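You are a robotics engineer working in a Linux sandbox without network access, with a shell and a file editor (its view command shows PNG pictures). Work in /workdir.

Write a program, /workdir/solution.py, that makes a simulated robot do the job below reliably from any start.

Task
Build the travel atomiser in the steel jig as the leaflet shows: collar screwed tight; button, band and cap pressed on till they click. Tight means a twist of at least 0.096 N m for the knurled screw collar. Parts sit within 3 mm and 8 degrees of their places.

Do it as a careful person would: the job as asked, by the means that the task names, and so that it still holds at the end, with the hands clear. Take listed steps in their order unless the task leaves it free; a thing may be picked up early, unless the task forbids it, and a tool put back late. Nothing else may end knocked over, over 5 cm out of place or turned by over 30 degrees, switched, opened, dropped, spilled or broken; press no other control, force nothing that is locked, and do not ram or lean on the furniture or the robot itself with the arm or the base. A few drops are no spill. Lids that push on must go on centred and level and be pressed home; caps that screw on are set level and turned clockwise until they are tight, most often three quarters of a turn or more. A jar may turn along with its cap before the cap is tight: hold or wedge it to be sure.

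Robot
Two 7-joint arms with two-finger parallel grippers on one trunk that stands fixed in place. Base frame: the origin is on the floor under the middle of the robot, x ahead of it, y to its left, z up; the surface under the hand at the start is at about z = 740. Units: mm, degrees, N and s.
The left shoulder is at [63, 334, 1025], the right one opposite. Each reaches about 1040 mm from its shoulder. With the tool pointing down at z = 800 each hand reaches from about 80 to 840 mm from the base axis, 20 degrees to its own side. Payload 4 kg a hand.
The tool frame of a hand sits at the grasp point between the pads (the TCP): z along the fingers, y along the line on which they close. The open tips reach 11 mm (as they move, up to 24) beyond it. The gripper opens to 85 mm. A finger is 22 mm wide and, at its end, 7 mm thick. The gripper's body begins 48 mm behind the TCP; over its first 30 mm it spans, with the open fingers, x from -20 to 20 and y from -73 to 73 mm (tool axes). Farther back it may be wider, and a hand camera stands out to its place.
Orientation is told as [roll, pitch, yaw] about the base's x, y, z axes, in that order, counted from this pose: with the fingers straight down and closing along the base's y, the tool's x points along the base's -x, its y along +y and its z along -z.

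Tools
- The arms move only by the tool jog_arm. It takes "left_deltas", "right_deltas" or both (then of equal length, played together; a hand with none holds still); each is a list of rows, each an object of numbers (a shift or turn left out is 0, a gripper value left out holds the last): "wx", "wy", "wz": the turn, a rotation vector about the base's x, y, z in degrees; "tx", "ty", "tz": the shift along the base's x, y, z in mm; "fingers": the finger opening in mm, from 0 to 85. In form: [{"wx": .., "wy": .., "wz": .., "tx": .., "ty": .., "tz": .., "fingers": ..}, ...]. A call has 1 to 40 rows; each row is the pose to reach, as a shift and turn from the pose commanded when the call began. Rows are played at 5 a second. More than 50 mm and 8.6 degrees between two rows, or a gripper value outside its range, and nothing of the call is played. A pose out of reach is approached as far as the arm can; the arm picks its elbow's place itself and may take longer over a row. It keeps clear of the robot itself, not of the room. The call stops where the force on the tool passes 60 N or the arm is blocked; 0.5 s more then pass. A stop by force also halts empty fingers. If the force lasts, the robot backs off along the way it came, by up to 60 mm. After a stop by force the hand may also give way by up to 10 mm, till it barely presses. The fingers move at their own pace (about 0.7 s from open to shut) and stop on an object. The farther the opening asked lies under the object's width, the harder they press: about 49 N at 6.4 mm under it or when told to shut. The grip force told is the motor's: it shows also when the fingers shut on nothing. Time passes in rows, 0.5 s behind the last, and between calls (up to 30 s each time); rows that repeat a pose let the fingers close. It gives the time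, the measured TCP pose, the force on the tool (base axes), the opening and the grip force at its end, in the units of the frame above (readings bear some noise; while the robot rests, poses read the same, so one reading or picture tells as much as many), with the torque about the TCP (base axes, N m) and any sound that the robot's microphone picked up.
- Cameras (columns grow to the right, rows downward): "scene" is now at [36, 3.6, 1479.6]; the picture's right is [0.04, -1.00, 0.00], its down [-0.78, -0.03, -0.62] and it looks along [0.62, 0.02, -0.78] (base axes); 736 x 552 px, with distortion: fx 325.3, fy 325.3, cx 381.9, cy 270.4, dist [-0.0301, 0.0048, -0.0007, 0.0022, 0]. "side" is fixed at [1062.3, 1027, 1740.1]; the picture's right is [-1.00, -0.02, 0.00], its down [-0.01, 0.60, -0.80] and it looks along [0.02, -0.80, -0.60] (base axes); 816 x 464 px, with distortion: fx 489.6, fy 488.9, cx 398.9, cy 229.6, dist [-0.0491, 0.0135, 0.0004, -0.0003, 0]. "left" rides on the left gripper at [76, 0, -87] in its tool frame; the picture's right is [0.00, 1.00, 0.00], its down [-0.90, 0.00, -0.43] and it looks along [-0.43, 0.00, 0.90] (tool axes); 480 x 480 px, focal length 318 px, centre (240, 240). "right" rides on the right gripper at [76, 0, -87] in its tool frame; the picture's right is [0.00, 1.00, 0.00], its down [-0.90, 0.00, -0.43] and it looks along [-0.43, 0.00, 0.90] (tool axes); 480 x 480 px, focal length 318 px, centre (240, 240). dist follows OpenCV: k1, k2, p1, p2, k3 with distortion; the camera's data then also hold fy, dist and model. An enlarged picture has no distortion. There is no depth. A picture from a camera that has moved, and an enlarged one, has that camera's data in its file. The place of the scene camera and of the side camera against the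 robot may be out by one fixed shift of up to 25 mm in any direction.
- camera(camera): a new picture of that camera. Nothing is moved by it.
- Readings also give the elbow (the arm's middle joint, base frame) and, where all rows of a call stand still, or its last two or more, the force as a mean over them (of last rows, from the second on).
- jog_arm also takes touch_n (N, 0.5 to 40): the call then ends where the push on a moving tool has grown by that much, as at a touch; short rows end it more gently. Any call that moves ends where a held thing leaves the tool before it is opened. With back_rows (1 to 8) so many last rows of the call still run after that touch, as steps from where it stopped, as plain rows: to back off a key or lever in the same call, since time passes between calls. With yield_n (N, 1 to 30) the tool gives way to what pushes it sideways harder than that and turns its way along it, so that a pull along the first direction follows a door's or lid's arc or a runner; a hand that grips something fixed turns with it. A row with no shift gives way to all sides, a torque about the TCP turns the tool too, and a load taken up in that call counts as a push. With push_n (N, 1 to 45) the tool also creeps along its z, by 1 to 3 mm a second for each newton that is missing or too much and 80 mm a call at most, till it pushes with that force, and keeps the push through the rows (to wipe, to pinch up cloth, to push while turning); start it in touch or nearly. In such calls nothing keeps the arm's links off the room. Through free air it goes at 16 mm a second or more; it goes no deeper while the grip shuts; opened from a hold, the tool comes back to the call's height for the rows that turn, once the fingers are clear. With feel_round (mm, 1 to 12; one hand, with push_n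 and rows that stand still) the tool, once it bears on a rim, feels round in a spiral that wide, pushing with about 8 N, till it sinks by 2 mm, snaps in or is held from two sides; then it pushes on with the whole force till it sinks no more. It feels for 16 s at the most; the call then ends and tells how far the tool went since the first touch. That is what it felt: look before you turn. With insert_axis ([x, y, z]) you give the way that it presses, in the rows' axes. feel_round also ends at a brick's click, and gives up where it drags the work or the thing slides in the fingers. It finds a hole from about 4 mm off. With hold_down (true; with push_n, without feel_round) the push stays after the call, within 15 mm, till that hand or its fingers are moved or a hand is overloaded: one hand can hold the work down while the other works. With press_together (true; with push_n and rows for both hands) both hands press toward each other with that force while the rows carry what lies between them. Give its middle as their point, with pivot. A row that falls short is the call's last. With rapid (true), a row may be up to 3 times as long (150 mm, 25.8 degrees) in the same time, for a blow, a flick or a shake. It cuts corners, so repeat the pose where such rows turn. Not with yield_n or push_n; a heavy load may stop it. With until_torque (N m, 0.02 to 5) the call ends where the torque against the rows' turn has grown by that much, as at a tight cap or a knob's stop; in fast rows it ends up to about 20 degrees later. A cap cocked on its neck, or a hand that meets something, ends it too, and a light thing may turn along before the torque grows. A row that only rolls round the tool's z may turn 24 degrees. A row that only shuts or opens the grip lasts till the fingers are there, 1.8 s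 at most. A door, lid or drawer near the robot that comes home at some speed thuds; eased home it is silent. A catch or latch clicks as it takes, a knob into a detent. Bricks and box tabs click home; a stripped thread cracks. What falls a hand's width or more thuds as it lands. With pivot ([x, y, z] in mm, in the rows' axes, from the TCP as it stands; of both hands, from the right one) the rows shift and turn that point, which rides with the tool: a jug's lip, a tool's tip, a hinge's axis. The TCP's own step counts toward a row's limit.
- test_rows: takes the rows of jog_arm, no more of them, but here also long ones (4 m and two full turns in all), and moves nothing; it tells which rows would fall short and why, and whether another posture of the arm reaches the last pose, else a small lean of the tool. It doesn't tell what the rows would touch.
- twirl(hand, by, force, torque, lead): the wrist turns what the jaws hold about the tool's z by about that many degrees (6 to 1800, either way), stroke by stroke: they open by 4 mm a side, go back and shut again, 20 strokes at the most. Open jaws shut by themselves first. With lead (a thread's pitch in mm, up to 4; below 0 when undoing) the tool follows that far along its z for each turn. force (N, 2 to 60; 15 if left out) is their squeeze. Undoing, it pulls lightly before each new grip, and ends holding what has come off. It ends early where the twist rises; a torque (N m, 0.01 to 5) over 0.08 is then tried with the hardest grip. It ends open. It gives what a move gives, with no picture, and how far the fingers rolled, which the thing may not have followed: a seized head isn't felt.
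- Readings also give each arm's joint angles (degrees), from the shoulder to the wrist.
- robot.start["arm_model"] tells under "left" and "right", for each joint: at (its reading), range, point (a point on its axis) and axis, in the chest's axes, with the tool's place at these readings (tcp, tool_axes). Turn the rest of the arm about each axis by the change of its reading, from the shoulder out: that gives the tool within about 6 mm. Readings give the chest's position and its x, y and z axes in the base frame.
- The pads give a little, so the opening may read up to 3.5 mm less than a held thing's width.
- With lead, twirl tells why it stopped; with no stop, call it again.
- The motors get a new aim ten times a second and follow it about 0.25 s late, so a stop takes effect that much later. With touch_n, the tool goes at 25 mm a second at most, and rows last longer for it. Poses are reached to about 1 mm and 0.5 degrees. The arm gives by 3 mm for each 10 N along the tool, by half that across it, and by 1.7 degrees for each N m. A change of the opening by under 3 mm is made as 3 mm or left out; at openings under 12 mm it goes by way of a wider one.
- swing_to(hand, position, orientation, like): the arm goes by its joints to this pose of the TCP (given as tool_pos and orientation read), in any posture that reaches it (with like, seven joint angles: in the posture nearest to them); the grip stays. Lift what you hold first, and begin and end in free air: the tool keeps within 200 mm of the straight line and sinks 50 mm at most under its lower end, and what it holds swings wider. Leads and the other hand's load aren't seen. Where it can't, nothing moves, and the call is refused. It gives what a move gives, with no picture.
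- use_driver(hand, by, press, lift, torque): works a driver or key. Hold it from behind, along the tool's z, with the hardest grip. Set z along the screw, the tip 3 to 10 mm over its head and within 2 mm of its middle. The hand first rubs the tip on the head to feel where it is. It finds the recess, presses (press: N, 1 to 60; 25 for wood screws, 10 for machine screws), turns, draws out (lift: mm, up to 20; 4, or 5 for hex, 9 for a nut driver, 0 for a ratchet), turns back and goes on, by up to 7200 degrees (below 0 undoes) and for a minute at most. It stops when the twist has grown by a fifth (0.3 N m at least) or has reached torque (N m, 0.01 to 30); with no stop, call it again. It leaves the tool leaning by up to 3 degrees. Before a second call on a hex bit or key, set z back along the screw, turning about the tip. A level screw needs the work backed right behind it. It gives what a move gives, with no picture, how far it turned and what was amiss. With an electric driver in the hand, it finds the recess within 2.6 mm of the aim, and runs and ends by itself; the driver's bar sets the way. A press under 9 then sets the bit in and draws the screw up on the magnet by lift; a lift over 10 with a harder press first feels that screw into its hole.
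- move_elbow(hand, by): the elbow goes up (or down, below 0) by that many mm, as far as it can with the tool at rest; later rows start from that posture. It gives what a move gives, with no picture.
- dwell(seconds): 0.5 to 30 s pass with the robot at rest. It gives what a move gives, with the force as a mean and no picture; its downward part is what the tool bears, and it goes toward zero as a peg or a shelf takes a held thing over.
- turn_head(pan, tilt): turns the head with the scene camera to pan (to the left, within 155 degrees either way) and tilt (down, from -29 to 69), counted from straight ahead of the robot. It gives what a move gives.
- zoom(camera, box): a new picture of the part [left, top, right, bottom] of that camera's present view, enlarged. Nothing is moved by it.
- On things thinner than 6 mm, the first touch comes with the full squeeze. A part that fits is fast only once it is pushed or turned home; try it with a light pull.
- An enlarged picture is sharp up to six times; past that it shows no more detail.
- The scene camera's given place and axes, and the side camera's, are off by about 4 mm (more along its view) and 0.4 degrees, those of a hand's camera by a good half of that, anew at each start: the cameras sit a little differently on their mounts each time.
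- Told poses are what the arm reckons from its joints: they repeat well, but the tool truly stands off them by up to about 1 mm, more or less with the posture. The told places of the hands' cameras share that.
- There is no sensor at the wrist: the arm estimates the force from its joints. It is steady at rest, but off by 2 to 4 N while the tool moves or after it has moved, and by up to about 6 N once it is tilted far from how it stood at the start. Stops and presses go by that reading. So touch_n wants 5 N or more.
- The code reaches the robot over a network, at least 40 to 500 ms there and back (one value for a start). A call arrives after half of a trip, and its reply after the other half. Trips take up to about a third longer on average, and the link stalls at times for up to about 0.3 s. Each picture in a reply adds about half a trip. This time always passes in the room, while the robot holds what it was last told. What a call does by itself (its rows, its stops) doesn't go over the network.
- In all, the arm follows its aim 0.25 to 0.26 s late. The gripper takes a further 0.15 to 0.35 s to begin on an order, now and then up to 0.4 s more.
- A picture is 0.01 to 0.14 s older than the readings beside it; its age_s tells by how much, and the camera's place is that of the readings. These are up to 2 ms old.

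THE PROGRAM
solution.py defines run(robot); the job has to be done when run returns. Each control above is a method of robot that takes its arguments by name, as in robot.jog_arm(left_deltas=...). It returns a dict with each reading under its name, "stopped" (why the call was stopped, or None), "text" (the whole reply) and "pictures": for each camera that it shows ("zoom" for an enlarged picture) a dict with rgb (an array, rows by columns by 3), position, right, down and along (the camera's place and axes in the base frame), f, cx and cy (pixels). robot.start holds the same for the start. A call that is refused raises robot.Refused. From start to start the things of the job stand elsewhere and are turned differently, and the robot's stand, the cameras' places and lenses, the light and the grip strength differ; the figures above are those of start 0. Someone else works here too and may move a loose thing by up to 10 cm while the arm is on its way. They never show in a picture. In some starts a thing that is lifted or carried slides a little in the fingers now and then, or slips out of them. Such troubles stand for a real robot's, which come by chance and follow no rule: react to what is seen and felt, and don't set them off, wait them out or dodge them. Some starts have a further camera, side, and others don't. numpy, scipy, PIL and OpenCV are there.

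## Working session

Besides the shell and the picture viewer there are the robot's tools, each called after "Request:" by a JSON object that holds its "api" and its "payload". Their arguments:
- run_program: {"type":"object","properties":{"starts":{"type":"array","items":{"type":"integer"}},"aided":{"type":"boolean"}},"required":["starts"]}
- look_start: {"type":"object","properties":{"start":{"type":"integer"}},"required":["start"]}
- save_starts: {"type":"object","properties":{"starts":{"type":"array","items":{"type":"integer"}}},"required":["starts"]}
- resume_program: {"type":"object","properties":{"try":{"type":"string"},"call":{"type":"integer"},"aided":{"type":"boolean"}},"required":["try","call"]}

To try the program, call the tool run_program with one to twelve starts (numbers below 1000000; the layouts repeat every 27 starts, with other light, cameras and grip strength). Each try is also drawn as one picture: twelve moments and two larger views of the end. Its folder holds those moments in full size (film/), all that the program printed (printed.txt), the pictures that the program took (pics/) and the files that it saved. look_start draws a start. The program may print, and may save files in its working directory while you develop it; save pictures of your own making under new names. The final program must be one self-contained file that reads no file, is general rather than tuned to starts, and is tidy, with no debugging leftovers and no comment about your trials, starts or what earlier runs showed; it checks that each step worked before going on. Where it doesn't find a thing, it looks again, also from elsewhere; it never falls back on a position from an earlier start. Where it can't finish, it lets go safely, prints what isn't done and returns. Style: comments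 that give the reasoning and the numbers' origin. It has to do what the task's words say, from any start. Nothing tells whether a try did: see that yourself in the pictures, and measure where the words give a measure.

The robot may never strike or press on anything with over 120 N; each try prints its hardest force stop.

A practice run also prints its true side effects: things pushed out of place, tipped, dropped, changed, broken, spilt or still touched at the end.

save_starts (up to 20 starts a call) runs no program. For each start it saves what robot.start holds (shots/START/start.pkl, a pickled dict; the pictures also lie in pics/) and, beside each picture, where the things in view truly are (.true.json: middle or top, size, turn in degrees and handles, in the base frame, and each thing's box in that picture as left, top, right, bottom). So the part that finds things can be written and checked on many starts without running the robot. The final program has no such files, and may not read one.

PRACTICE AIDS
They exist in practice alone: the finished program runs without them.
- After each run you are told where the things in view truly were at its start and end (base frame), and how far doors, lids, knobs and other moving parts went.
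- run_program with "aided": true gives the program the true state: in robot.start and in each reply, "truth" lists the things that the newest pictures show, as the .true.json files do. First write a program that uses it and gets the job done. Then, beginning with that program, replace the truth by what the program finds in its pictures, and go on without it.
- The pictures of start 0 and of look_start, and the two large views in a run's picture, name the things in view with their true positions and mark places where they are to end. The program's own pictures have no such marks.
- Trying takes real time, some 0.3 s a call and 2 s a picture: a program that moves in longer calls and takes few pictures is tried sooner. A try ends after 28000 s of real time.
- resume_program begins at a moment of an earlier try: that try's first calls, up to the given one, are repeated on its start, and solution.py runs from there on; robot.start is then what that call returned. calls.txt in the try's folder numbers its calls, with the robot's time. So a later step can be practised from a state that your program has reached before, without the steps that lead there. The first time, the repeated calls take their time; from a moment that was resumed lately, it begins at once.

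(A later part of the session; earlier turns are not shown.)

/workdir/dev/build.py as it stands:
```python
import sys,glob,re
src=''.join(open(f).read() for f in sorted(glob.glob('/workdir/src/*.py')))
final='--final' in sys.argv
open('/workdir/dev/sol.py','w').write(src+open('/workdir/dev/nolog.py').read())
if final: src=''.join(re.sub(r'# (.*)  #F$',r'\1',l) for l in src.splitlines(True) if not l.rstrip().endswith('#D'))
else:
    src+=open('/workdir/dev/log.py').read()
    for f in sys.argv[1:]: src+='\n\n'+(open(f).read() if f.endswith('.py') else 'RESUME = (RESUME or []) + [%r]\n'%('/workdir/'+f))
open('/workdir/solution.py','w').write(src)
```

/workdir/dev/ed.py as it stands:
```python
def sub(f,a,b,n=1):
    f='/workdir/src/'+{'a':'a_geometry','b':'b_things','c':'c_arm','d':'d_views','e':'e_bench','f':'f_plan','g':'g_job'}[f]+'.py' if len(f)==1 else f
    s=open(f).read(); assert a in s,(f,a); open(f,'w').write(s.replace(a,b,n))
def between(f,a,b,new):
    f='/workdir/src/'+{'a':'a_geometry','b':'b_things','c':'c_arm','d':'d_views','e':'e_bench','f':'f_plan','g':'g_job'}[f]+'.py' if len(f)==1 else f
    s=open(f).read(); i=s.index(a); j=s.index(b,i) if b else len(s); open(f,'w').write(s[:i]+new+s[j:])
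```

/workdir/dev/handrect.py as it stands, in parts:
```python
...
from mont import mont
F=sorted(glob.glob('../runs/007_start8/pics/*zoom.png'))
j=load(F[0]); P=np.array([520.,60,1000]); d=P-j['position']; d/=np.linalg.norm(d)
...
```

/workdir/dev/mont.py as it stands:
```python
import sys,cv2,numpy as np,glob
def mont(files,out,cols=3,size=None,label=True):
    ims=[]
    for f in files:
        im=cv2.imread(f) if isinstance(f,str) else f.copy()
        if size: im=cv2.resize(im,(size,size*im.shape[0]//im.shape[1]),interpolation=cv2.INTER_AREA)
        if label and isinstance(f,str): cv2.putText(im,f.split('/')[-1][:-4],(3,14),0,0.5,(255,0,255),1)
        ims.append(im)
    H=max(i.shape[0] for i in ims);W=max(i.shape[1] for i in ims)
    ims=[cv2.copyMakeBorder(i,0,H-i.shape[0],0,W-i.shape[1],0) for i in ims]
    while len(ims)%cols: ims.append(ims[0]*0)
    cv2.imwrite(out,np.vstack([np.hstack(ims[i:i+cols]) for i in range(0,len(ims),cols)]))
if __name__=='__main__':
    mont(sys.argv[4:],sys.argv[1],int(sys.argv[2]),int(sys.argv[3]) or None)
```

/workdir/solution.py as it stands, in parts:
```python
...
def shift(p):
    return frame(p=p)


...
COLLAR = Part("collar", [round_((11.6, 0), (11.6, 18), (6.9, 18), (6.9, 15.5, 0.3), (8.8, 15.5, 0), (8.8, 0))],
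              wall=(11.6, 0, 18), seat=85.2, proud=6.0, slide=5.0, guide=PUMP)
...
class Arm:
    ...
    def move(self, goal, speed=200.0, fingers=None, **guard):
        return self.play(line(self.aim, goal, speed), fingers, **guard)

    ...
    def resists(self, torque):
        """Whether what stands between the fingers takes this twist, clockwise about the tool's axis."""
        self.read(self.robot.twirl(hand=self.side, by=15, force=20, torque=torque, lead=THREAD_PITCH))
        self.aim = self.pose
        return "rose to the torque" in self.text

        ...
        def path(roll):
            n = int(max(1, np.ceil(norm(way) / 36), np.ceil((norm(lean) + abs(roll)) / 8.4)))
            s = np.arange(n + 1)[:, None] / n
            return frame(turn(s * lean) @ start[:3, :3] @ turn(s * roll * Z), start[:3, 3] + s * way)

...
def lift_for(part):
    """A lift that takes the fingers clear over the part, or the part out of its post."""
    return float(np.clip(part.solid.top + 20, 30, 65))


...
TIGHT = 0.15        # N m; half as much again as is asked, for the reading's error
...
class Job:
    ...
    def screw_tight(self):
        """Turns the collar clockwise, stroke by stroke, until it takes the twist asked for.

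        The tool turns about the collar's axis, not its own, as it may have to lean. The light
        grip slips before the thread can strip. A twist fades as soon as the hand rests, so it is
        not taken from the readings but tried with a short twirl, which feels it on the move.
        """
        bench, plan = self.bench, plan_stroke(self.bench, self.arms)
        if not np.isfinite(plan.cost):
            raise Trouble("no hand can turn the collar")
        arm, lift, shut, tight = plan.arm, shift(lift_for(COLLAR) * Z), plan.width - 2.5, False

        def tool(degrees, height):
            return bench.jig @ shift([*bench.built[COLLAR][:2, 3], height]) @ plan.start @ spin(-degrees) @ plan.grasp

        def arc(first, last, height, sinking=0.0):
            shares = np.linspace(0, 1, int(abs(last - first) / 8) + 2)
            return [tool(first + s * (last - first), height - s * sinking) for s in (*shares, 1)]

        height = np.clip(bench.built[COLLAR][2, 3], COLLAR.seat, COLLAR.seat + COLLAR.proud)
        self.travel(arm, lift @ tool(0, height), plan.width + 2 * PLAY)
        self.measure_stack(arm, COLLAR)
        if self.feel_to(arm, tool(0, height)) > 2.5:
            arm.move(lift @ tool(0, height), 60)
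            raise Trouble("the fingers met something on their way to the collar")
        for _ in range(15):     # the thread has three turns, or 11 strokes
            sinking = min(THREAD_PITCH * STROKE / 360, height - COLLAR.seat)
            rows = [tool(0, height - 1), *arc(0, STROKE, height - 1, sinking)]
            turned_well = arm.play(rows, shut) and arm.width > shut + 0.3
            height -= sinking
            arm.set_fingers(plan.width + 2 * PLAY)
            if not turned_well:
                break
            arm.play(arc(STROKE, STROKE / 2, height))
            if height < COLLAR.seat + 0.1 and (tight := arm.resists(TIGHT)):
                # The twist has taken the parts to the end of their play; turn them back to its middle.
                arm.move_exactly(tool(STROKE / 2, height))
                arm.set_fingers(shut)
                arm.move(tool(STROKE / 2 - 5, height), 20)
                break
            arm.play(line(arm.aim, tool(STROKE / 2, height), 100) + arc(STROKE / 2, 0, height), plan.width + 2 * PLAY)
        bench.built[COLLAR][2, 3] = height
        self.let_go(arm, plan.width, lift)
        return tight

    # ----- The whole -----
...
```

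View /workdir/tmp/m.png

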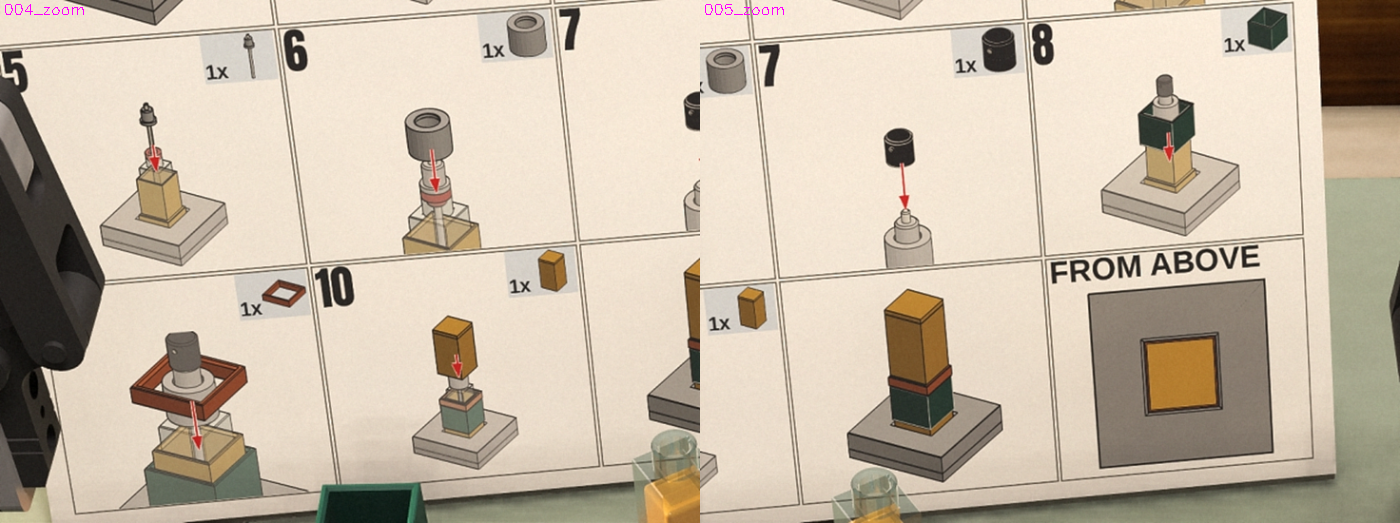

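```bash
cd /workdir && python - <<'E'
import sys; sys.path.insert(0,'dev')
from ed import *
sub('g','''        not taken from the readings but tried with a short twirl, which feels it on the move.
''','''        not taken from the readings but tried with a short twirl, which feels it on the move.
        The wrist's reading wanders by up to 0.1 N m, so two twirls must agree, a stroke apart.
''')
sub('g','''arm, lift, shut, tight = plan.arm, shift(lift_for(COLLAR) * Z), plan.width - 2.5, False''','''arm, lift, shut, proofs = plan.arm, shift(lift_for(COLLAR) * Z), plan.width - 2.5, 0''')
sub('g','''for _ in range(15):     # the thread''','''for _ in range(18):     # the thread''')
sub('g','''            if height < COLLAR.seat + 0.1 and (tight := arm.resists(TIGHT)):
''','''            if height < COLLAR.seat + 0.1 and arm.resists(TIGHT):
                proofs += 1
            if proofs == 2:
''')
sub('g','''        return tight
''','''        return proofs == 2
''')
E
python dev/build.py --final && python -m py_compile solution.py && diff final_049.py solution.py; grep -h "examine.*IN" runs/04[457]_*/log.txt | grep -o "\] tilt [0-9]* IN" | awk '{print ($3>90)}' | sort | uniq -c; grep -h "pressed short" runs/04[457]_*/log.txt | grep -c "tilt 1[0-9][0-9]"
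```

```text
2057a2058
>         The wrist's reading wanders by up to 0.1 N m, so two twirls must agree, a stroke apart.
2062c2063
<         arm, lift, shut, tight = plan.arm, shift(lift_for(COLLAR) * Z), plan.width - 2.5, False
---
>         arm, lift, shut, proofs = plan.arm, shift(lift_for(COLLAR) * Z), plan.width - 2.5, 0
2077c2078
<         for _ in range(15):     # the thread has three turns, or 11 strokes
---
>         for _ in range(18):     # the thread has three turns, or 11 strokes
2086c2087,2089
<             if height < COLLAR.seat + 0.1 and (tight := arm.resists(TIGHT)):
---
>             if height < COLLAR.seat + 0.1 and arm.resists(TIGHT):
>                 proofs += 1
>             if proofs == 2:
2095c2098
<         return tight
---
>         return proofs == 2
    385 0
      3 1
1
```

Request:
{"api": "run_program", "payload": {"starts": [271,272,274,275,277,279,280,282,285,294], "aided": false}}

```text
start 271: the program ran to its end; ended at 1156 s after 618 calls; force stops 0; side effects: none; picture: runs/053_start271/film.png
truly, at the start (base frame, mm): square atomiser case middle [663.0, -111.0, 783.0], turned 1.0 degrees; square refill vial middle [564.0, -46.0, 792.0], turned -71.0 degrees; neck seal middle [715.0, -110.0, 764.0], turned 90.0 degrees; atomiser pump middle [610.0, 160.0, 795.0], turned 90.0 degrees; leather case sleeve middle [522.0, -146.0, 763.0], turned 141.0 degrees; knurled screw collar middle [677.0, 246.0, 749.0], turned 5.0 degrees; spray button middle [689.0, 197.0, 759.0], turned 108.0 degrees; copper trim band middle [715.0, -180.0, 756.0], turned 90.0 degrees; tall atomiser cap middle [663.0, 75.0, 769.0], turned -1.0 degrees; atomiser leaflet middle [382.0, 32.0, 873.0], turned 89.0 degrees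; atomiser parts board middle [655.0, -10.0, 777.0], turned 90.0 degrees; steel atomiser jig middle [685.0, -10.0, 764.0], turned 90.0 degrees
truly, at the end (base frame, mm): square atomiser case middle [686.0, -9.0, 791.0], turned 0.0 degrees; square refill vial middle [686.0, -9.0, 804.0], turned 179.0 degrees; atomiser pump middle [686.0, -9.0, 830.0], turned 136.0 degrees; leather case sleeve middle [686.0, -10.0, 796.0], turned 0.0 degrees; knurled screw collar middle [686.0, -9.0, 846.0], turned 61.0 degrees; spray button middle [686.0, -9.0, 871.0], turned 54.0 degrees; copper trim band middle [686.0, -9.0, 818.0], turned 89.0 degrees; tall atomiser cap middle [686.0, -9.0, 854.0], turned 178.0 degrees
At the button: the button has shifted too far in the fingers.
The atomiser is built.

start 272: the program ran to its end; ended at 957 s after 544 calls; force stops 0; side effects: none; picture: runs/053_start272/film.png
truly, at the start (base frame, mm): square atomiser case middle [578.0, -170.0, 783.0], turned -3.0 degrees; square refill vial middle [552.0, 108.0, 792.0], turned -120.0 degrees; atomiser pump middle [610.0, 160.0, 795.0], turned 90.0 degrees; leather case sleeve middle [521.0, -99.0, 762.0], turned -115.0 degrees; knurled screw collar middle [650.0, 235.0, 751.0], turned -38.0 degrees; spray button middle [572.0, 223.0, 747.0], turned -172.0 degrees; copper trim band middle [635.0, -273.0, 744.0], turned -41.0 degrees; tall atomiser cap middle [628.0, 84.0, 769.0], turned 2.0 degrees; atomiser leaflet middle [390.0, -10.0, 873.0], turned 90.0 degrees; atomiser parts board middle [655.0, -10.0, 777.0], turned 90.0 degrees; steel atomiser jig middle [685.0, -10.0, 764.0], turned 90.0 degrees
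truly, at the end (base frame, mm): square atomiser case middle [686.0, -9.0, 791.0], turned 0.0 degrees; square refill vial middle [686.0, -8.0, 804.0], turned -90.0 degrees; atomiser pump middle [686.0, -8.0, 830.0], turned 149.0 degrees; leather case sleeve middle [686.0, -9.0, 796.0], turned 90.0 degrees; knurled screw collar middle [686.0, -8.0, 846.0], turned 4.0 degrees; spray button middle [686.0, -8.0, 871.0], turned 106.0 degrees; copper trim band middle [686.0, -9.0, 818.0], turned -90.0 degrees; tall atomiser cap middle [686.0, -9.0, 854.0], turned -180.0 degrees
The atomiser is built.

start 274: the program ran to its end; ended at 1122 s after 605 calls; force stops 0; side effects: none; picture: runs/053_start274/film.png
truly, at the start (base frame, mm): square atomiser case middle [570.0, -156.0, 783.0], turned 112.0 degrees; square refill vial middle [656.0, 149.0, 792.0], turned -179.0 degrees; neck seal middle [715.0, -60.0, 764.0], turned 90.0 degrees; atomiser pump middle [610.0, 210.0, 795.0], turned 90.0 degrees; leather case sleeve middle [665.0, -50.0, 768.0], turned -13.0 degrees; knurled screw collar middle [674.0, 230.0, 761.0], turned 59.0 degrees; spray button middle [580.0, 302.0, 747.0], turned 40.0 degrees; copper trim band middle [701.0, -262.0, 744.0], turned 175.0 degrees; tall atomiser cap middle [503.0, -56.0, 757.0], turned 168.0 degrees; atomiser leaflet middle [380.0, -8.0, 873.0], turned 90.0 degrees; atomiser parts board middle [655.0, 40.0, 777.0], turned 90.0 degrees; steel atomiser jig middle [685.0, 40.0, 764.0], turned 90.0 degrees
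truly, at the end (base frame, mm): square atomiser case middle [685.0, 40.0, 791.0], turned 89.0 degrees; square refill vial middle [685.0, 39.0, 804.0], turned -91.0 degrees; neck seal middle [685.0, 39.0, 844.0], turned 152.0 degrees; atomiser pump middle [685.0, 39.0, 830.0], turned 162.0 degrees; leather case sleeve middle [685.0, 39.0, 796.0], turned -1.0 degrees; knurled screw collar middle [685.0, 39.0, 846.0], turned -177.0 degrees; spray button middle [685.0, 39.0, 871.0], turned -1.0 degrees; copper trim band middle [685.0, 40.0, 818.0], turned -92.0 degrees; tall atomiser cap middle [685.0, 40.0, 854.0], turned 179.0 degrees
At the collar: the collar is no longer where it was.
The atomiser is built.

start 275: the program ran to its end; ended at 1162 s after 571 calls; force stops 0; side effects: none; picture: runs/053_start275/film.png
truly, at the start (base frame, mm): square atomiser case middle [585.0, -81.0, 783.0], turned 1.0 degrees; square refill vial middle [602.0, 202.0, 792.0], turned 133.0 degrees; neck seal middle [715.0, -110.0, 764.0], turned 90.0 degrees; atomiser pump middle [610.0, 160.0, 795.0], turned 90.0 degrees; leather case sleeve middle [520.0, -169.0, 762.0], turned -19.0 degrees; knurled screw collar middle [680.0, -92.0, 761.0], turned 25.0 degrees; spray button middle [541.0, 221.0, 747.0], turned 95.0 degrees; copper trim band middle [541.0, -269.0, 744.0], turned -176.0 degrees; tall atomiser cap middle [531.0, 151.0, 766.0], turned -180.0 degrees; atomiser leaflet middle [381.0, -23.0, 873.0], turned 90.0 degrees; atomiser parts board middle [655.0, -10.0, 777.0], turned 90.0 degrees; steel atomiser jig middle [685.0, -10.0, 764.0], turned 90.0 degrees
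truly, at the end (base frame, mm): square atomiser case middle [686.0, -9.0, 791.0], turned 90.0 degrees; square refill vial middle [686.0, -9.0, 804.0], turned -180.0 degrees; atomiser pump middle [686.0, -9.0, 830.0], turned 151.0 degrees; leather case sleeve middle [685.0, -8.0, 796.0], turned 180.0 degrees; knurled screw collar middle [686.0, -9.0, 846.0], turned -87.0 degrees; spray button middle [686.0, -9.0, 871.0], turned 3.0 degrees; copper trim band middle [686.0, -9.0, 818.0], turned 90.0 degrees; tall atomiser cap middle [686.0, -9.0, 854.0], turned -89.0 degrees
The atomiser is built.

start 277: the program ran to its end; ended at 1687 s after 787 calls; force stops 0; side effects: none; picture: runs/053_start277/film.png
truly, at the start (base frame, mm): square atomiser case middle [514.0, 57.0, 769.0], turned -91.0 degrees; square refill vial middle [501.0, 99.0, 775.0], turned -91.0 degrees; neck seal middle [715.0, -60.0, 764.0], turned 90.0 degrees; atomiser pump middle [610.0, 210.0, 795.0], turned 90.0 degrees; leather case sleeve middle [519.0, -28.0, 758.0], turned 102.0 degrees; knurled screw collar middle [603.0, 279.0, 749.0], turned 101.0 degrees; spray button middle [680.0, 110.0, 759.0], turned -28.0 degrees; copper trim band middle [571.0, -229.0, 744.0], turned -66.0 degrees; tall atomiser cap middle [657.0, -56.0, 769.0], turned -23.0 degrees; atomiser leaflet middle [398.0, 46.0, 873.0], turned 90.0 degrees; steel atomiser jig middle [685.0, 40.0, 764.0], turned 90.0 degrees; atomiser parts board middle [655.0, 40.0, 777.0], turned 90.0 degrees
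truly, at the end (base frame, mm): square atomiser case middle [686.0, 40.0, 791.0], turned 0.0 degrees; square refill vial middle [686.0, 40.0, 804.0], turned 89.0 degrees; atomiser pump middle [687.0, 40.0, 830.0], turned 7.0 degrees; leather case sleeve middle [686.0, 41.0, 796.0], turned 0.0 degrees; knurled screw collar middle [686.0, 40.0, 846.0], turned 169.0 degrees; spray button middle [687.0, 40.0, 871.0], turned -118.0 degrees; copper trim band middle [686.0, 40.0, 818.0], turned 0.0 degrees; tall atomiser cap middle [686.0, 40.0, 854.0], turned -90.0 degrees
At the case: the fingers closed to 23 mm, which is not the case's width.
At the neck seal: the neck seal slipped out of the fingers.
The atomiser is built.

start 279: the program ran to its end; ended at 1110 s after 630 calls; force stops 0; side effects: none; picture: runs/053_start279/film.png
truly, at the start (base frame, mm): square atomiser case middle [714.0, -40.0, 783.0], turned 79.0 degrees; square refill vial middle [705.0, 295.0, 792.0], turned -2.0 degrees; neck seal middle [765.0, -10.0, 764.0], turned 90.0 degrees; atomiser pump middle [660.0, 260.0, 795.0], turned 90.0 degrees; leather case sleeve middle [597.0, -89.0, 768.0], turned 151.0 degrees; knurled screw collar middle [622.0, 346.0, 749.0], turned 35.0 degrees; spray button middle [751.0, 280.0, 759.0], turned 126.0 degrees; copper trim band middle [674.0, -146.0, 751.0], turned -89.0 degrees; tall atomiser cap middle [708.0, 189.0, 769.0], turned 19.0 degrees; atomiser leaflet middle [439.0, 151.0, 873.0], turned 87.0 degrees; atomiser parts board middle [705.0, 90.0, 777.0], turned 90.0 degrees
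truly, at the end (base frame, mm): square atomiser case middle [736.0, 90.0, 791.0], turned 180.0 degrees; square refill vial middle [736.0, 90.0, 804.0], turned 90.0 degrees; atomiser pump middle [736.0, 89.0, 830.0], turned 5.0 degrees; leather case sleeve middle [736.0, 90.0, 796.0], turned -90.0 degrees; knurled screw collar middle [736.0, 90.0, 846.0], turned -97.0 degrees; spray button middle [736.0, 89.0, 871.0], turned 15.0 degrees; copper trim band middle [736.0, 90.0, 818.0], turned 0.0 degrees; tall atomiser cap middle [736.0, 90.0, 854.0], turned -179.0 degrees
At the case: the case is not where it was expected.
At the neck seal: the fingers closed to 10 mm, which is not the neck seal's width.
The atomiser is built.

start 280: the program ran to its end; ended at 1130 s after 596 calls; force stops 0; side effects: none; picture: runs/053_start280/film.png
truly, at the start (base frame, mm): square atomiser case middle [547.0, 111.0, 783.0], turned -172.0 degrees; square refill vial middle [607.0, -195.0, 792.0], turned 26.0 degrees; neck seal middle [715.0, -110.0, 764.0], turned 90.0 degrees; atomiser pump middle [610.0, 160.0, 795.0], turned 90.0 degrees; leather case sleeve middle [573.0, -41.0, 768.0], turned -119.0 degrees; knurled screw collar middle [662.0, 241.0, 749.0], turned -10.0 degrees; spray button middle [701.0, 218.0, 747.0], turned -45.0 degrees; copper trim band middle [716.0, -305.0, 744.0], turned 175.0 degrees; tall atomiser cap middle [509.0, 193.0, 757.0], turned -176.0 degrees; atomiser leaflet middle [397.0, -42.0, 873.0], turned 93.0 degrees; atomiser parts board middle [655.0, -10.0, 777.0], turned 90.0 degrees; steel atomiser jig middle [685.0, -10.0, 764.0], turned 90.0 degrees
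truly, at the end (base frame, mm): square atomiser case middle [685.0, -10.0, 791.0], turned -90.0 degrees; square refill vial middle [685.0, -11.0, 804.0], turned 89.0 degrees; atomiser pump middle [686.0, -11.0, 830.0], turned -25.0 degrees; leather case sleeve middle [685.0, -10.0, 796.0], turned 1.0 degrees; knurled screw collar middle [685.0, -11.0, 846.0], turned 82.0 degrees; spray button middle [686.0, -11.0, 871.0], turned 157.0 degrees; copper trim band middle [685.0, -10.0, 818.0], turned 179.0 degrees; tall atomiser cap middle [685.0, -10.0, 854.0], turned -3.0 degrees
The atomiser is built.

start 282: the program ran to its end; ended at 1102 s after 626 calls; force stops 0; side effects: none; picture: runs/053_start282/film.png
truly, at the start (base frame, mm): square atomiser case middle [704.0, -180.0, 783.0], turned 11.0 degrees; square refill vial middle [556.0, 138.0, 763.0], turned -174.0 degrees; neck seal middle [765.0, -160.0, 764.0], turned 90.0 degrees; atomiser pump middle [660.0, 110.0, 795.0], turned 90.0 degrees; leather case sleeve middle [634.0, -31.0, 768.0], turned -139.0 degrees; knurled screw collar middle [716.0, -256.0, 761.0], turned 126.0 degrees; spray button middle [659.0, 176.0, 747.0], turned -49.0 degrees; copper trim band middle [625.0, -294.0, 752.0], turned 130.0 degrees; tall atomiser cap middle [610.0, -219.0, 769.0], turned -19.0 degrees; atomiser leaflet middle [437.0, -34.0, 873.0], turned 92.0 degrees; atomiser parts board middle [705.0, -60.0, 777.0], turned 90.0 degrees; steel atomiser jig middle [735.0, -60.0, 764.0], turned 90.0 degrees
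truly, at the end (base frame, mm): square atomiser case middle [736.0, -60.0, 791.0], turned 90.0 degrees; square refill vial middle [736.0, -60.0, 804.0], turned 0.0 degrees; atomiser pump middle [736.0, -60.0, 830.0], turned 52.0 degrees; leather case sleeve middle [735.0, -60.0, 796.0], turned -179.0 degrees; knurled screw collar middle [736.0, -60.0, 846.0], turned 37.0 degrees; spray button middle [736.0, -60.0, 871.0], turned -150.0 degrees; copper trim band middle [736.0, -60.0, 818.0], turned 180.0 degrees; tall atomiser cap middle [736.0, -60.0, 854.0], turned -90.0 degrees
At the cap: the right arm finds no way to where it is needed.
The atomiser is built.

start 285: the program ran to its end; ended at 1102 s after 636 calls; force stops 0; side effects: none; picture: runs/053_start285/film.png
truly, at the start (base frame, mm): square atomiser case middle [633.0, -102.0, 783.0], turned -73.0 degrees; square refill vial middle [662.0, -9.0, 792.0], turned 47.0 degrees; neck seal middle [765.0, -10.0, 764.0], turned 90.0 degrees; atomiser pump middle [660.0, 260.0, 795.0], turned 90.0 degrees; leather case sleeve middle [615.0, 258.0, 768.0], turned 102.0 degrees; knurled screw collar middle [655.0, 355.0, 749.0], turned -98.0 degrees; spray button middle [634.0, 343.0, 747.0], turned -121.0 degrees; copper trim band middle [695.0, -148.0, 751.0], turned 18.0 degrees; tall atomiser cap middle [607.0, 45.0, 769.0], turned -178.0 degrees; atomiser leaflet middle [452.0, 47.0, 873.0], turned 88.0 degrees; atomiser parts board middle [705.0, 90.0, 777.0], turned 90.0 degrees; steel atomiser jig middle [735.0, 90.0, 764.0], turned 90.0 degrees
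truly, at the end (base frame, mm): square atomiser case middle [736.0, 89.0, 791.0], turned 0.0 degrees; square refill vial middle [736.0, 89.0, 804.0], turned 91.0 degrees; neck seal middle [736.0, 89.0, 844.0], turned 74.0 degrees; atomiser pump middle [736.0, 89.0, 830.0], turned 51.0 degrees; leather case sleeve middle [736.0, 88.0, 796.0], turned -180.0 degrees; knurled screw collar middle [736.0, 89.0, 846.0], turned -168.0 degrees; spray button middle [736.0, 89.0, 871.0], turned 15.0 degrees; copper trim band middle [736.0, 89.0, 818.0], turned 90.0 degrees; tall atomiser cap middle [736.0, 89.0, 854.0], turned -92.0 degrees
At the pump: the pump slipped out of the fingers.
The atomiser is built.

start 294: the program ran to its end; ended at 1056 s after 571 calls; force stops 0; side effects: none; picture: runs/053_start294/film.png
truly, at the start (base frame, mm): square atomiser case middle [694.0, 229.0, 783.0], turned -111.0 degrees; square refill vial middle [795.0, 111.0, 762.0], turned 96.0 degrees; neck seal middle [585.0, 110.0, 764.0], turned -90.0 degrees; atomiser pump middle [690.0, -160.0, 795.0], turned -90.0 degrees; leather case sleeve middle [754.0, -80.0, 768.0], turned -169.0 degrees; knurled screw collar middle [630.0, 91.0, 761.0], turned 100.0 degrees; spray button middle [692.0, -220.0, 747.0], turned -52.0 degrees; copper trim band middle [608.0, 209.0, 756.0], turned 149.0 degrees; tall atomiser cap middle [716.0, 50.0, 769.0], turned -165.0 degrees; steel atomiser jig middle [615.0, 10.0, 764.0], turned -90.0 degrees; atomiser parts board middle [645.0, 10.0, 777.0], turned -90.0 degrees
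truly, at the end (base frame, mm): square atomiser case middle [616.0, 9.0, 791.0], turned 0.0 degrees; square refill vial middle [616.0, 9.0, 804.0], turned -90.0 degrees; neck seal middle [616.0, 10.0, 844.0], turned -38.0 degrees; atomiser pump middle [617.0, 9.0, 830.0], turned -91.0 degrees; leather case sleeve middle [616.0, 9.0, 796.0], turned 90.0 degrees; knurled screw collar middle [616.0, 9.0, 846.0], turned 35.0 degrees; spray button middle [616.0, 9.0, 871.0], turned 35.0 degrees; copper trim band middle [616.0, 9.0, 818.0], turned 179.0 degrees; tall atomiser cap middle [616.0, 9.0, 854.0], turned -180.0 degrees; purple t-shirt middle [495.0, 762.0, 766.0], its own corners (two of the hem, then the upper outer ends) [[440.0, 739.0, 746.0], [466.0, 786.0, 742.0], [504.0, 728.0, 741.0], [494.0, 908.0, 747.0]], the middle of its top edge [535.0, 800.0, 742.0], 20% lying open
The atomiser is built.
```

```bash
cd /workdir && cmp solution.py runs/053_start271/solution.py && echo same && cp solution.py final_053.py && python - <<'E'
import sys,glob; sys.path.insert(0,'dev')
from mont import *
ims=[]
for d in sorted(glob.glob('runs/053_start*')):
    f=sorted(glob.glob(d+'/pics/*zoom.png'),key=lambda f:int(f.split('/')[-1].split('_')[0]))[-1]
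    im=cv2.resize(cv2.imread(f),(260,260),interpolation=cv2.INTER_AREA); cv2.putText(im,d[-3:],(3,16),0,0.6,(255,0,255),2); ims.append(im)
mont(ims,'tmp/m.png',5)
E
for d in runs/053_*; do echo -n "${d: -3}:$(grep -c twirl $d/calls.txt) "; done; echo
for f in runs/04[457]_*/log.txt; do awk -v f=$f '/^==/{p=$2} /examine.*\] tilt 1[0-9][0-9] IN/ || /pressed short.*tilt 1[0-9][0-9]/ {print f, p, $0}' $f; done | tr -s ' ' | cut -c1-220
```

```text
same
271:2 272:2 274:2 275:3 277:3 279:2 280:2 282:2 285:2 294:2 
runs/047_start115/log.txt sleeve examine 0.98 of [98.] moved [0.4 0.5 0.9] tilt 0.3 ERR [0.2 0.4 0.3] tilt 180 IN [0.4 0.5 0.9] -0.3
runs/047_start123/log.txt band examine 0.99 of [99.] moved [-0.5 -0.2 0.9] tilt 0.3 ERR [-0. -0.2 0. ] tilt 180 IN [-0.5 -0.2 2.7] -1.2
runs/047_start123/log.txt band pressed short -0.1 [-1.6 -0.4 17.5] 2 TRUE [735.0, 90.0] [813.0, 822.0] tilt 180 yaw -91.0
runs/047_start123/log.txt band examine 0.95 of [95.] moved [ 0.6 0.3 -1.8] tilt 1.8 ERR [ 0.5 0. -0.8] tilt 180 IN [0.9 0.1 0.9] -1.7
```

View /workdir/tmp/m.png

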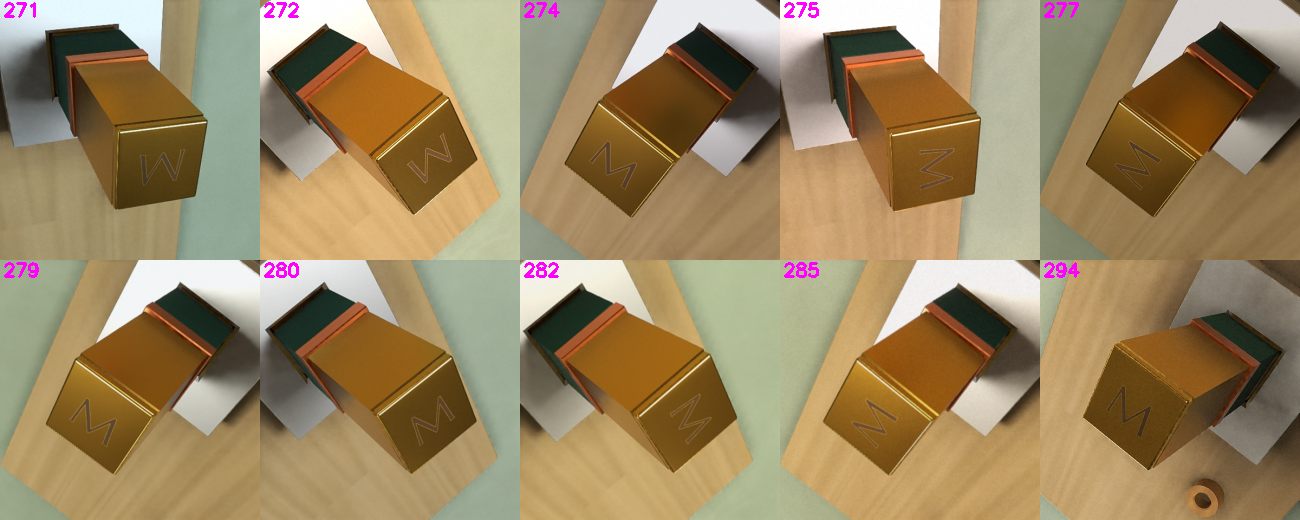

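Request:
{"api": "run_program", "payload": {"starts": [310,313,316,317,319,320,323,332,335,341], "aided": false}}

```text
start 310: the program ran to its end; ended at 1030 s after 526 calls; force stops 0; side effects: none; picture: runs/054_start310/film.png
truly, at the start (base frame, mm): square atomiser case middle [572.0, -7.0, 783.0], turned -40.0 degrees; square refill vial middle [572.0, 157.0, 792.0], turned -112.0 degrees; neck seal middle [715.0, -110.0, 764.0], turned 90.0 degrees; atomiser pump middle [610.0, 160.0, 795.0], turned 90.0 degrees; leather case sleeve middle [558.0, 74.0, 768.0], turned 149.0 degrees; knurled screw collar middle [668.0, 251.0, 749.0], turned -76.0 degrees; spray button middle [683.0, 202.0, 759.0], turned 132.0 degrees; copper trim band middle [623.0, -327.0, 744.0], turned -133.0 degrees; tall atomiser cap middle [512.0, -208.0, 763.0], turned 180.0 degrees; atomiser leaflet middle [402.0, 54.0, 873.0], turned 89.0 degrees; atomiser parts board middle [655.0, -10.0, 777.0], turned 90.0 degrees; steel atomiser jig middle [685.0, -10.0, 764.0], turned 90.0 degrees
truly, at the end (base frame, mm): square atomiser case middle [685.0, -10.0, 791.0], turned 90.0 degrees; square refill vial middle [685.0, -9.0, 804.0], turned -90.0 degrees; atomiser pump middle [686.0, -9.0, 830.0], turned 156.0 degrees; leather case sleeve middle [686.0, -10.0, 796.0], turned 90.0 degrees; knurled screw collar middle [685.0, -9.0, 846.0], turned -26.0 degrees; spray button middle [686.0, -9.0, 871.0], turned -132.0 degrees; copper trim band middle [685.0, -10.0, 818.0], turned -180.0 degrees; tall atomiser cap middle [685.0, -10.0, 854.0], turned -91.0 degrees
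The atomiser is built.

start 313: the program ran to its end; ended at 1040 s after 531 calls; force stops 0; side effects: none; picture: runs/054_start313/film.png
truly, at the start (base frame, mm): square atomiser case middle [523.0, -88.0, 771.0], turned -13.0 degrees; square refill vial middle [586.0, 98.0, 792.0], turned 4.0 degrees; neck seal middle [715.0, -60.0, 764.0], turned 90.0 degrees; atomiser pump middle [610.0, 210.0, 795.0], turned 90.0 degrees; leather case sleeve middle [599.0, -108.0, 768.0], turned -88.0 degrees; knurled screw collar middle [665.0, 202.0, 761.0], turned -17.0 degrees; spray button middle [657.0, 294.0, 747.0], turned -89.0 degrees; copper trim band middle [618.0, -193.0, 752.0], turned 101.0 degrees; tall atomiser cap middle [557.0, 7.0, 769.0], turned -147.0 degrees; atomiser leaflet middle [384.0, 28.0, 873.0], turned 89.0 degrees; atomiser parts board middle [655.0, 40.0, 777.0], turned 90.0 degrees; steel atomiser jig middle [685.0, 40.0, 764.0], turned 90.0 degrees
truly, at the end (base frame, mm): square atomiser case middle [686.0, 40.0, 791.0], turned 90.0 degrees; square refill vial middle [685.0, 40.0, 804.0], turned 91.0 degrees; atomiser pump middle [685.0, 40.0, 831.0], turned 156.0 degrees; leather case sleeve middle [685.0, 39.0, 796.0], turned -90.0 degrees; knurled screw collar middle [685.0, 40.0, 846.0], turned 102.0 degrees; spray button middle [685.0, 40.0, 871.0], turned -1.0 degrees; copper trim band middle [686.0, 40.0, 818.0], turned 0.0 degrees; tall atomiser cap middle [686.0, 40.0, 854.0], turned -178.0 degrees
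The atomiser is built.

start 316: the program ran to its end; ended at 1144 s after 646 calls; force stops 0; side effects: none; picture: runs/054_start316/film.png
truly, at the start (base frame, mm): square atomiser case middle [620.0, -217.0, 783.0], turned 36.0 degrees; square refill vial middle [706.0, -235.0, 792.0], turned 139.0 degrees; neck seal middle [765.0, -160.0, 764.0], turned 90.0 degrees; atomiser pump middle [660.0, 110.0, 795.0], turned 90.0 degrees; leather case sleeve middle [568.0, -136.0, 756.0], turned -14.0 degrees; knurled screw collar middle [609.0, 182.0, 749.0], turned 57.0 degrees; spray button middle [760.0, 145.0, 759.0], turned 99.0 degrees; copper trim band middle [689.0, -322.0, 744.0], turned -31.0 degrees; tall atomiser cap middle [627.0, -25.0, 769.0], turned 38.0 degrees; atomiser leaflet middle [438.0, -52.0, 873.0], turned 91.0 degrees; atomiser parts board middle [705.0, -60.0, 777.0], turned 90.0 degrees; steel atomiser jig middle [735.0, -60.0, 764.0], turned 90.0 degrees
truly, at the end (base frame, mm): square atomiser case middle [736.0, -60.0, 791.0], turned 90.0 degrees; square refill vial middle [736.0, -60.0, 804.0], turned 90.0 degrees; neck seal middle [736.0, -60.0, 844.0], turned 105.0 degrees; atomiser pump middle [737.0, -60.0, 830.0], turned 80.0 degrees; leather case sleeve middle [736.0, -60.0, 796.0], turned 179.0 degrees; knurled screw collar middle [736.0, -60.0, 846.0], turned -18.0 degrees; spray button middle [737.0, -60.0, 871.0], turned 58.0 degrees; copper trim band middle [736.0, -60.0, 818.0], turned 0.0 degrees; tall atomiser cap middle [736.0, -60.0, 854.0], turned -90.0 degrees
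At the collar: the collar slipped out of the fingers.
At the band: the right arm finds no way to where it is needed.
At the band: the right arm finds no way to where it is needed.
At the band: the right arm finds no way to where it is needed.
The atomiser is built.

start 317: the program ran to its end; ended at 1296 s after 752 calls; force stops 0; side effects: none; picture: runs/054_start317/film.png
truly, at the start (base frame, mm): square atomiser case middle [589.0, 63.0, 783.0], turned 32.0 degrees; square refill vial middle [644.0, 156.0, 792.0], turned -119.0 degrees; neck seal middle [715.0, -160.0, 764.0], turned 90.0 degrees; atomiser pump middle [610.0, 110.0, 795.0], turned 90.0 degrees; leather case sleeve middle [660.0, 55.0, 768.0], turned -125.0 degrees; knurled screw collar middle [715.0, 40.0, 761.0], turned 90.0 degrees; spray button middle [604.0, 178.0, 747.0], turned -10.0 degrees; copper trim band middle [689.0, -226.0, 756.0], turned -31.0 degrees; tall atomiser cap middle [589.0, -206.0, 769.0], turned 4.0 degrees; atomiser leaflet middle [399.0, -11.0, 873.0], turned 93.0 degrees; atomiser parts board middle [655.0, -60.0, 777.0], turned 90.0 degrees; steel atomiser jig middle [685.0, -60.0, 764.0], turned 90.0 degrees
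truly, at the end (base frame, mm): square atomiser case middle [685.0, -60.0, 791.0], turned -90.0 degrees; square refill vial middle [685.0, -60.0, 804.0], turned 0.0 degrees; atomiser pump middle [686.0, -60.0, 830.0], turned 27.0 degrees; leather case sleeve middle [685.0, -59.0, 796.0], turned 0.0 degrees; knurled screw collar middle [685.0, -60.0, 846.0], turned 8.0 degrees; spray button middle [686.0, -60.0, 871.0], turned -60.0 degrees; copper trim band middle [685.0, -60.0, 818.0], turned -1.0 degrees; tall atomiser cap middle [685.0, -60.0, 854.0], turned -177.0 degrees
At the case: the case slipped out of the fingers.
At the cap: the cap slipped out of the fingers.
At the cap: the cap does not go in; it stops 11 mm short.
The atomiser is built.

start 319: the program ran to its end; ended at 1143 s after 603 calls; force stops 0; side effects: none; picture: runs/054_start319/film.png
truly, at the start (base frame, mm): square atomiser case middle [648.0, -202.0, 783.0], turned 33.0 degrees; square refill vial middle [625.0, 206.0, 792.0], turned 160.0 degrees; neck seal middle [715.0, -110.0, 764.0], turned 90.0 degrees; atomiser pump middle [610.0, 160.0, 795.0], turned 90.0 degrees; leather case sleeve middle [638.0, 78.0, 768.0], turned 1.0 degrees; knurled screw collar middle [559.0, 236.0, 749.0], turned 121.0 degrees; spray button middle [677.0, 247.0, 747.0], turned -161.0 degrees; copper trim band middle [564.0, -243.0, 752.0], turned -19.0 degrees; tall atomiser cap middle [529.0, -162.0, 765.0], turned -180.0 degrees; atomiser leaflet middle [381.0, -32.0, 873.0], turned 89.0 degrees; atomiser parts board middle [655.0, -10.0, 777.0], turned 90.0 degrees; steel atomiser jig middle [685.0, -10.0, 764.0], turned 90.0 degrees
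truly, at the end (base frame, mm): square atomiser case middle [686.0, -11.0, 791.0], turned 90.0 degrees; square refill vial middle [686.0, -10.0, 804.0], turned -90.0 degrees; atomiser pump middle [686.0, -10.0, 830.0], turned 104.0 degrees; leather case sleeve middle [686.0, -11.0, 796.0], turned 90.0 degrees; knurled screw collar middle [686.0, -10.0, 846.0], turned -155.0 degrees; spray button middle [686.0, -10.0, 871.0], turned -99.0 degrees; copper trim band middle [686.0, -11.0, 818.0], turned -90.0 degrees; tall atomiser cap middle [686.0, -11.0, 854.0], turned -177.0 degrees
At the cap: the cap slipped out of the fingers.
The atomiser is built.

start 320: the program ran to its end; ended at 990 s after 559 calls; force stops 0; side effects: none; picture: runs/054_start320/film.png
truly, at the start (base frame, mm): square atomiser case middle [569.0, 55.0, 783.0], turned 11.0 degrees; square refill vial middle [638.0, -221.0, 792.0], turned -36.0 degrees; neck seal middle [715.0, -210.0, 764.0], turned 90.0 degrees; atomiser pump middle [610.0, 60.0, 795.0], turned 90.0 degrees; leather case sleeve middle [576.0, -210.0, 768.0], turned 67.0 degrees; knurled screw collar middle [706.0, 7.0, 761.0], turned 33.0 degrees; spray button middle [615.0, 138.0, 747.0], turned -147.0 degrees; copper trim band middle [707.0, -348.0, 751.0], turned 65.0 degrees; tall atomiser cap middle [520.0, -106.0, 764.0], turned -180.0 degrees; atomiser leaflet middle [385.0, -106.0, 873.0], turned 89.0 degrees; atomiser parts board middle [655.0, -110.0, 777.0], turned 90.0 degrees; steel atomiser jig middle [685.0, -110.0, 764.0], turned 90.0 degrees
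truly, at the end (base frame, mm): square atomiser case middle [686.0, -110.0, 791.0], turned -90.0 degrees; square refill vial middle [685.0, -110.0, 804.0], turned -90.0 degrees; atomiser pump middle [685.0, -111.0, 830.0], turned 94.0 degrees; leather case sleeve middle [686.0, -110.0, 796.0], turned -90.0 degrees; knurled screw collar middle [685.0, -110.0, 846.0], turned -58.0 degrees; spray button middle [685.0, -111.0, 871.0], turned 139.0 degrees; copper trim band middle [686.0, -110.0, 818.0], turned 0.0 degrees; tall atomiser cap middle [686.0, -110.0, 854.0], turned -180.0 degrees
At the neck seal: the fingers closed to 10 mm, which is not the neck seal's width.
The atomiser is built.

start 323: the program ran to its end; ended at 1155 s after 541 calls; force stops 0; side effects: none; picture: runs/054_start323/film.png
truly, at the start (base frame, mm): square atomiser case middle [514.0, -21.0, 775.0], turned -35.0 degrees; square refill vial middle [609.0, -161.0, 792.0], turned -42.0 degrees; neck seal middle [715.0, -160.0, 764.0], turned 90.0 degrees; atomiser pump middle [610.0, 110.0, 795.0], turned 90.0 degrees; leather case sleeve middle [655.0, -218.0, 768.0], turned 2.0 degrees; knurled screw collar middle [682.0, 19.0, 761.0], turned -135.0 degrees; spray button middle [576.0, 179.0, 747.0], turned -159.0 degrees; copper trim band middle [652.0, -339.0, 744.0], turned 91.0 degrees; tall atomiser cap middle [507.0, -144.0, 757.0], turned 180.0 degrees; atomiser leaflet middle [390.0, -60.0, 873.0], turned 90.0 degrees; atomiser parts board middle [655.0, -60.0, 777.0], turned 90.0 degrees; steel atomiser jig middle [685.0, -60.0, 764.0], turned 90.0 degrees
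truly, at the end (base frame, mm): square atomiser case middle [686.0, -59.0, 791.0], turned -90.0 degrees; square refill vial middle [685.0, -59.0, 804.0], turned -90.0 degrees; atomiser pump middle [685.0, -59.0, 830.0], turned 17.0 degrees; leather case sleeve middle [686.0, -59.0, 796.0], turned 0.0 degrees; knurled screw collar middle [685.0, -59.0, 846.0], turned 136.0 degrees; spray button middle [685.0, -59.0, 871.0], turned 92.0 degrees; copper trim band middle [686.0, -59.0, 818.0], turned 180.0 degrees; tall atomiser cap middle [686.0, -59.0, 854.0], turned 3.0 degrees
The atomiser is built.

start 332: the program ran to its end; ended at 1273 s after 619 calls; force stops 0; side effects: none; picture: runs/054_start332/film.png
truly, at the start (base frame, mm): square atomiser case middle [689.0, 126.0, 783.0], turned 113.0 degrees; square refill vial middle [728.0, 67.0, 792.0], turned 31.0 degrees; neck seal middle [585.0, 110.0, 764.0], turned -90.0 degrees; atomiser pump middle [690.0, -160.0, 795.0], turned -90.0 degrees; leather case sleeve middle [742.0, 183.0, 768.0], turned -90.0 degrees; knurled screw collar middle [633.0, -248.0, 749.0], turned -144.0 degrees; spray button middle [624.0, -178.0, 759.0], turned 15.0 degrees; copper trim band middle [614.0, -77.0, 756.0], turned 40.0 degrees; tall atomiser cap middle [786.0, -148.0, 763.0], turned -12.0 degrees; steel atomiser jig middle [615.0, 10.0, 764.0], turned -90.0 degrees; atomiser parts board middle [645.0, 10.0, 777.0], turned -90.0 degrees; atomiser leaflet middle [894.0, 114.0, 873.0], turned -84.0 degrees
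truly, at the end (base frame, mm): square atomiser case middle [615.0, 10.0, 791.0], turned 180.0 degrees; square refill vial middle [615.0, 10.0, 804.0], turned 90.0 degrees; atomiser pump middle [615.0, 10.0, 830.0], turned -64.0 degrees; leather case sleeve middle [614.0, 10.0, 796.0], turned -89.0 degrees; knurled screw collar middle [615.0, 10.0, 846.0], turned 111.0 degrees; spray button middle [615.0, 10.0, 871.0], turned -12.0 degrees; copper trim band middle [615.0, 10.0, 818.0], turned -1.0 degrees; tall atomiser cap middle [615.0, 10.0, 854.0], turned 91.0 degrees; purple t-shirt middle [495.0, 762.0, 766.0], its own corners (two of the hem, then the upper outer ends) [[440.0, 739.0, 746.0], [466.0, 786.0, 742.0], [504.0, 728.0, 741.0], [494.0, 908.0, 747.0]], the middle of its top edge [535.0, 800.0, 742.0], 20% lying open
At the cap: the cap is not where it was expected.
The atomiser is built.

start 335: the program ran to its end; ended at 1498 s after 674 calls; force stops 0; side effects: none; picture: runs/054_start335/film.png
truly, at the start (base frame, mm): square atomiser case middle [555.0, -89.0, 756.0], turned -133.0 degrees; square refill vial middle [657.0, 88.0, 792.0], turned 0.0 degrees; neck seal middle [765.0, -10.0, 764.0], turned 90.0 degrees; atomiser pump middle [660.0, 260.0, 795.0], turned 90.0 degrees; leather case sleeve middle [630.0, -112.0, 768.0], turned 95.0 degrees; knurled screw collar middle [604.0, 342.0, 749.0], turned 113.0 degrees; spray button middle [644.0, 319.0, 747.0], turned 75.0 degrees; copper trim band middle [737.0, -146.0, 752.0], turned -149.0 degrees; tall atomiser cap middle [597.0, 51.0, 769.0], turned 180.0 degrees; atomiser leaflet middle [426.0, 61.0, 873.0], turned 89.0 degrees; atomiser parts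 board middle [705.0, 90.0, 777.0], turned 90.0 degrees; steel atomiser jig middle [735.0, 90.0, 764.0], turned 90.0 degrees
truly, at the end (base frame, mm): square atomiser case middle [736.0, 90.0, 791.0], turned -180.0 degrees; square refill vial middle [736.0, 91.0, 804.0], turned 90.0 degrees; atomiser pump middle [736.0, 91.0, 830.0], turned -20.0 degrees; leather case sleeve middle [736.0, 91.0, 796.0], turned 0.0 degrees; knurled screw collar middle [736.0, 91.0, 846.0], turned -26.0 degrees; spray button middle [736.0, 91.0, 871.0], turned 17.0 degrees; copper trim band middle [736.0, 90.0, 818.0], turned -90.0 degrees; tall atomiser cap middle [736.0, 90.0, 854.0], turned -88.0 degrees
At the neck seal: the fingers closed to 18 mm, which is not the neck seal's width.
The atomiser is built.

start 341: the program ran to its end; ended at 1110 s after 633 calls; force stops 0; side effects: none; picture: runs/054_start341/film.png
truly, at the start (base frame, mm): square atomiser case middle [596.0, -208.0, 783.0], turned -146.0 degrees; square refill vial middle [616.0, 95.0, 792.0], turned -22.0 degrees; neck seal middle [765.0, -210.0, 764.0], turned 90.0 degrees; atomiser pump middle [660.0, 60.0, 795.0], turned 90.0 degrees; leather case sleeve middle [600.0, -309.0, 768.0], turned -138.0 degrees; knurled screw collar middle [702.0, 125.0, 754.0], turned 2.0 degrees; spray button middle [750.0, 101.0, 759.0], turned 103.0 degrees; copper trim band middle [683.0, -348.0, 751.0], turned -19.0 degrees; tall atomiser cap middle [586.0, -63.0, 767.0], turned -180.0 degrees; atomiser leaflet middle [443.0, -138.0, 873.0], turned 93.0 degrees; atomiser parts board middle [705.0, -110.0, 777.0], turned 90.0 degrees; steel atomiser jig middle [735.0, -110.0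, 764.0], turned 90.0 degrees
truly, at the end (base frame, mm): square atomiser case middle [736.0, -109.0, 791.0], turned -90.0 degrees; square refill vial middle [736.0, -109.0, 804.0], turned -92.0 degrees; neck seal middle [736.0, -110.0, 844.0], turned 99.0 degrees; atomiser pump middle [736.0, -109.0, 830.0], turned 68.0 degrees; leather case sleeve middle [736.0, -109.0, 796.0], turned 89.0 degrees; knurled screw collar middle [736.0, -109.0, 846.0], turned 104.0 degrees; spray button middle [736.0, -109.0, 871.0], turned 36.0 degrees; copper trim band middle [736.0, -109.0, 818.0], turned -91.0 degrees; tall atomiser cap middle [736.0, -109.0, 854.0], turned -93.0 degrees
At the collar: the collar is no longer where it was.
The atomiser is built.
```

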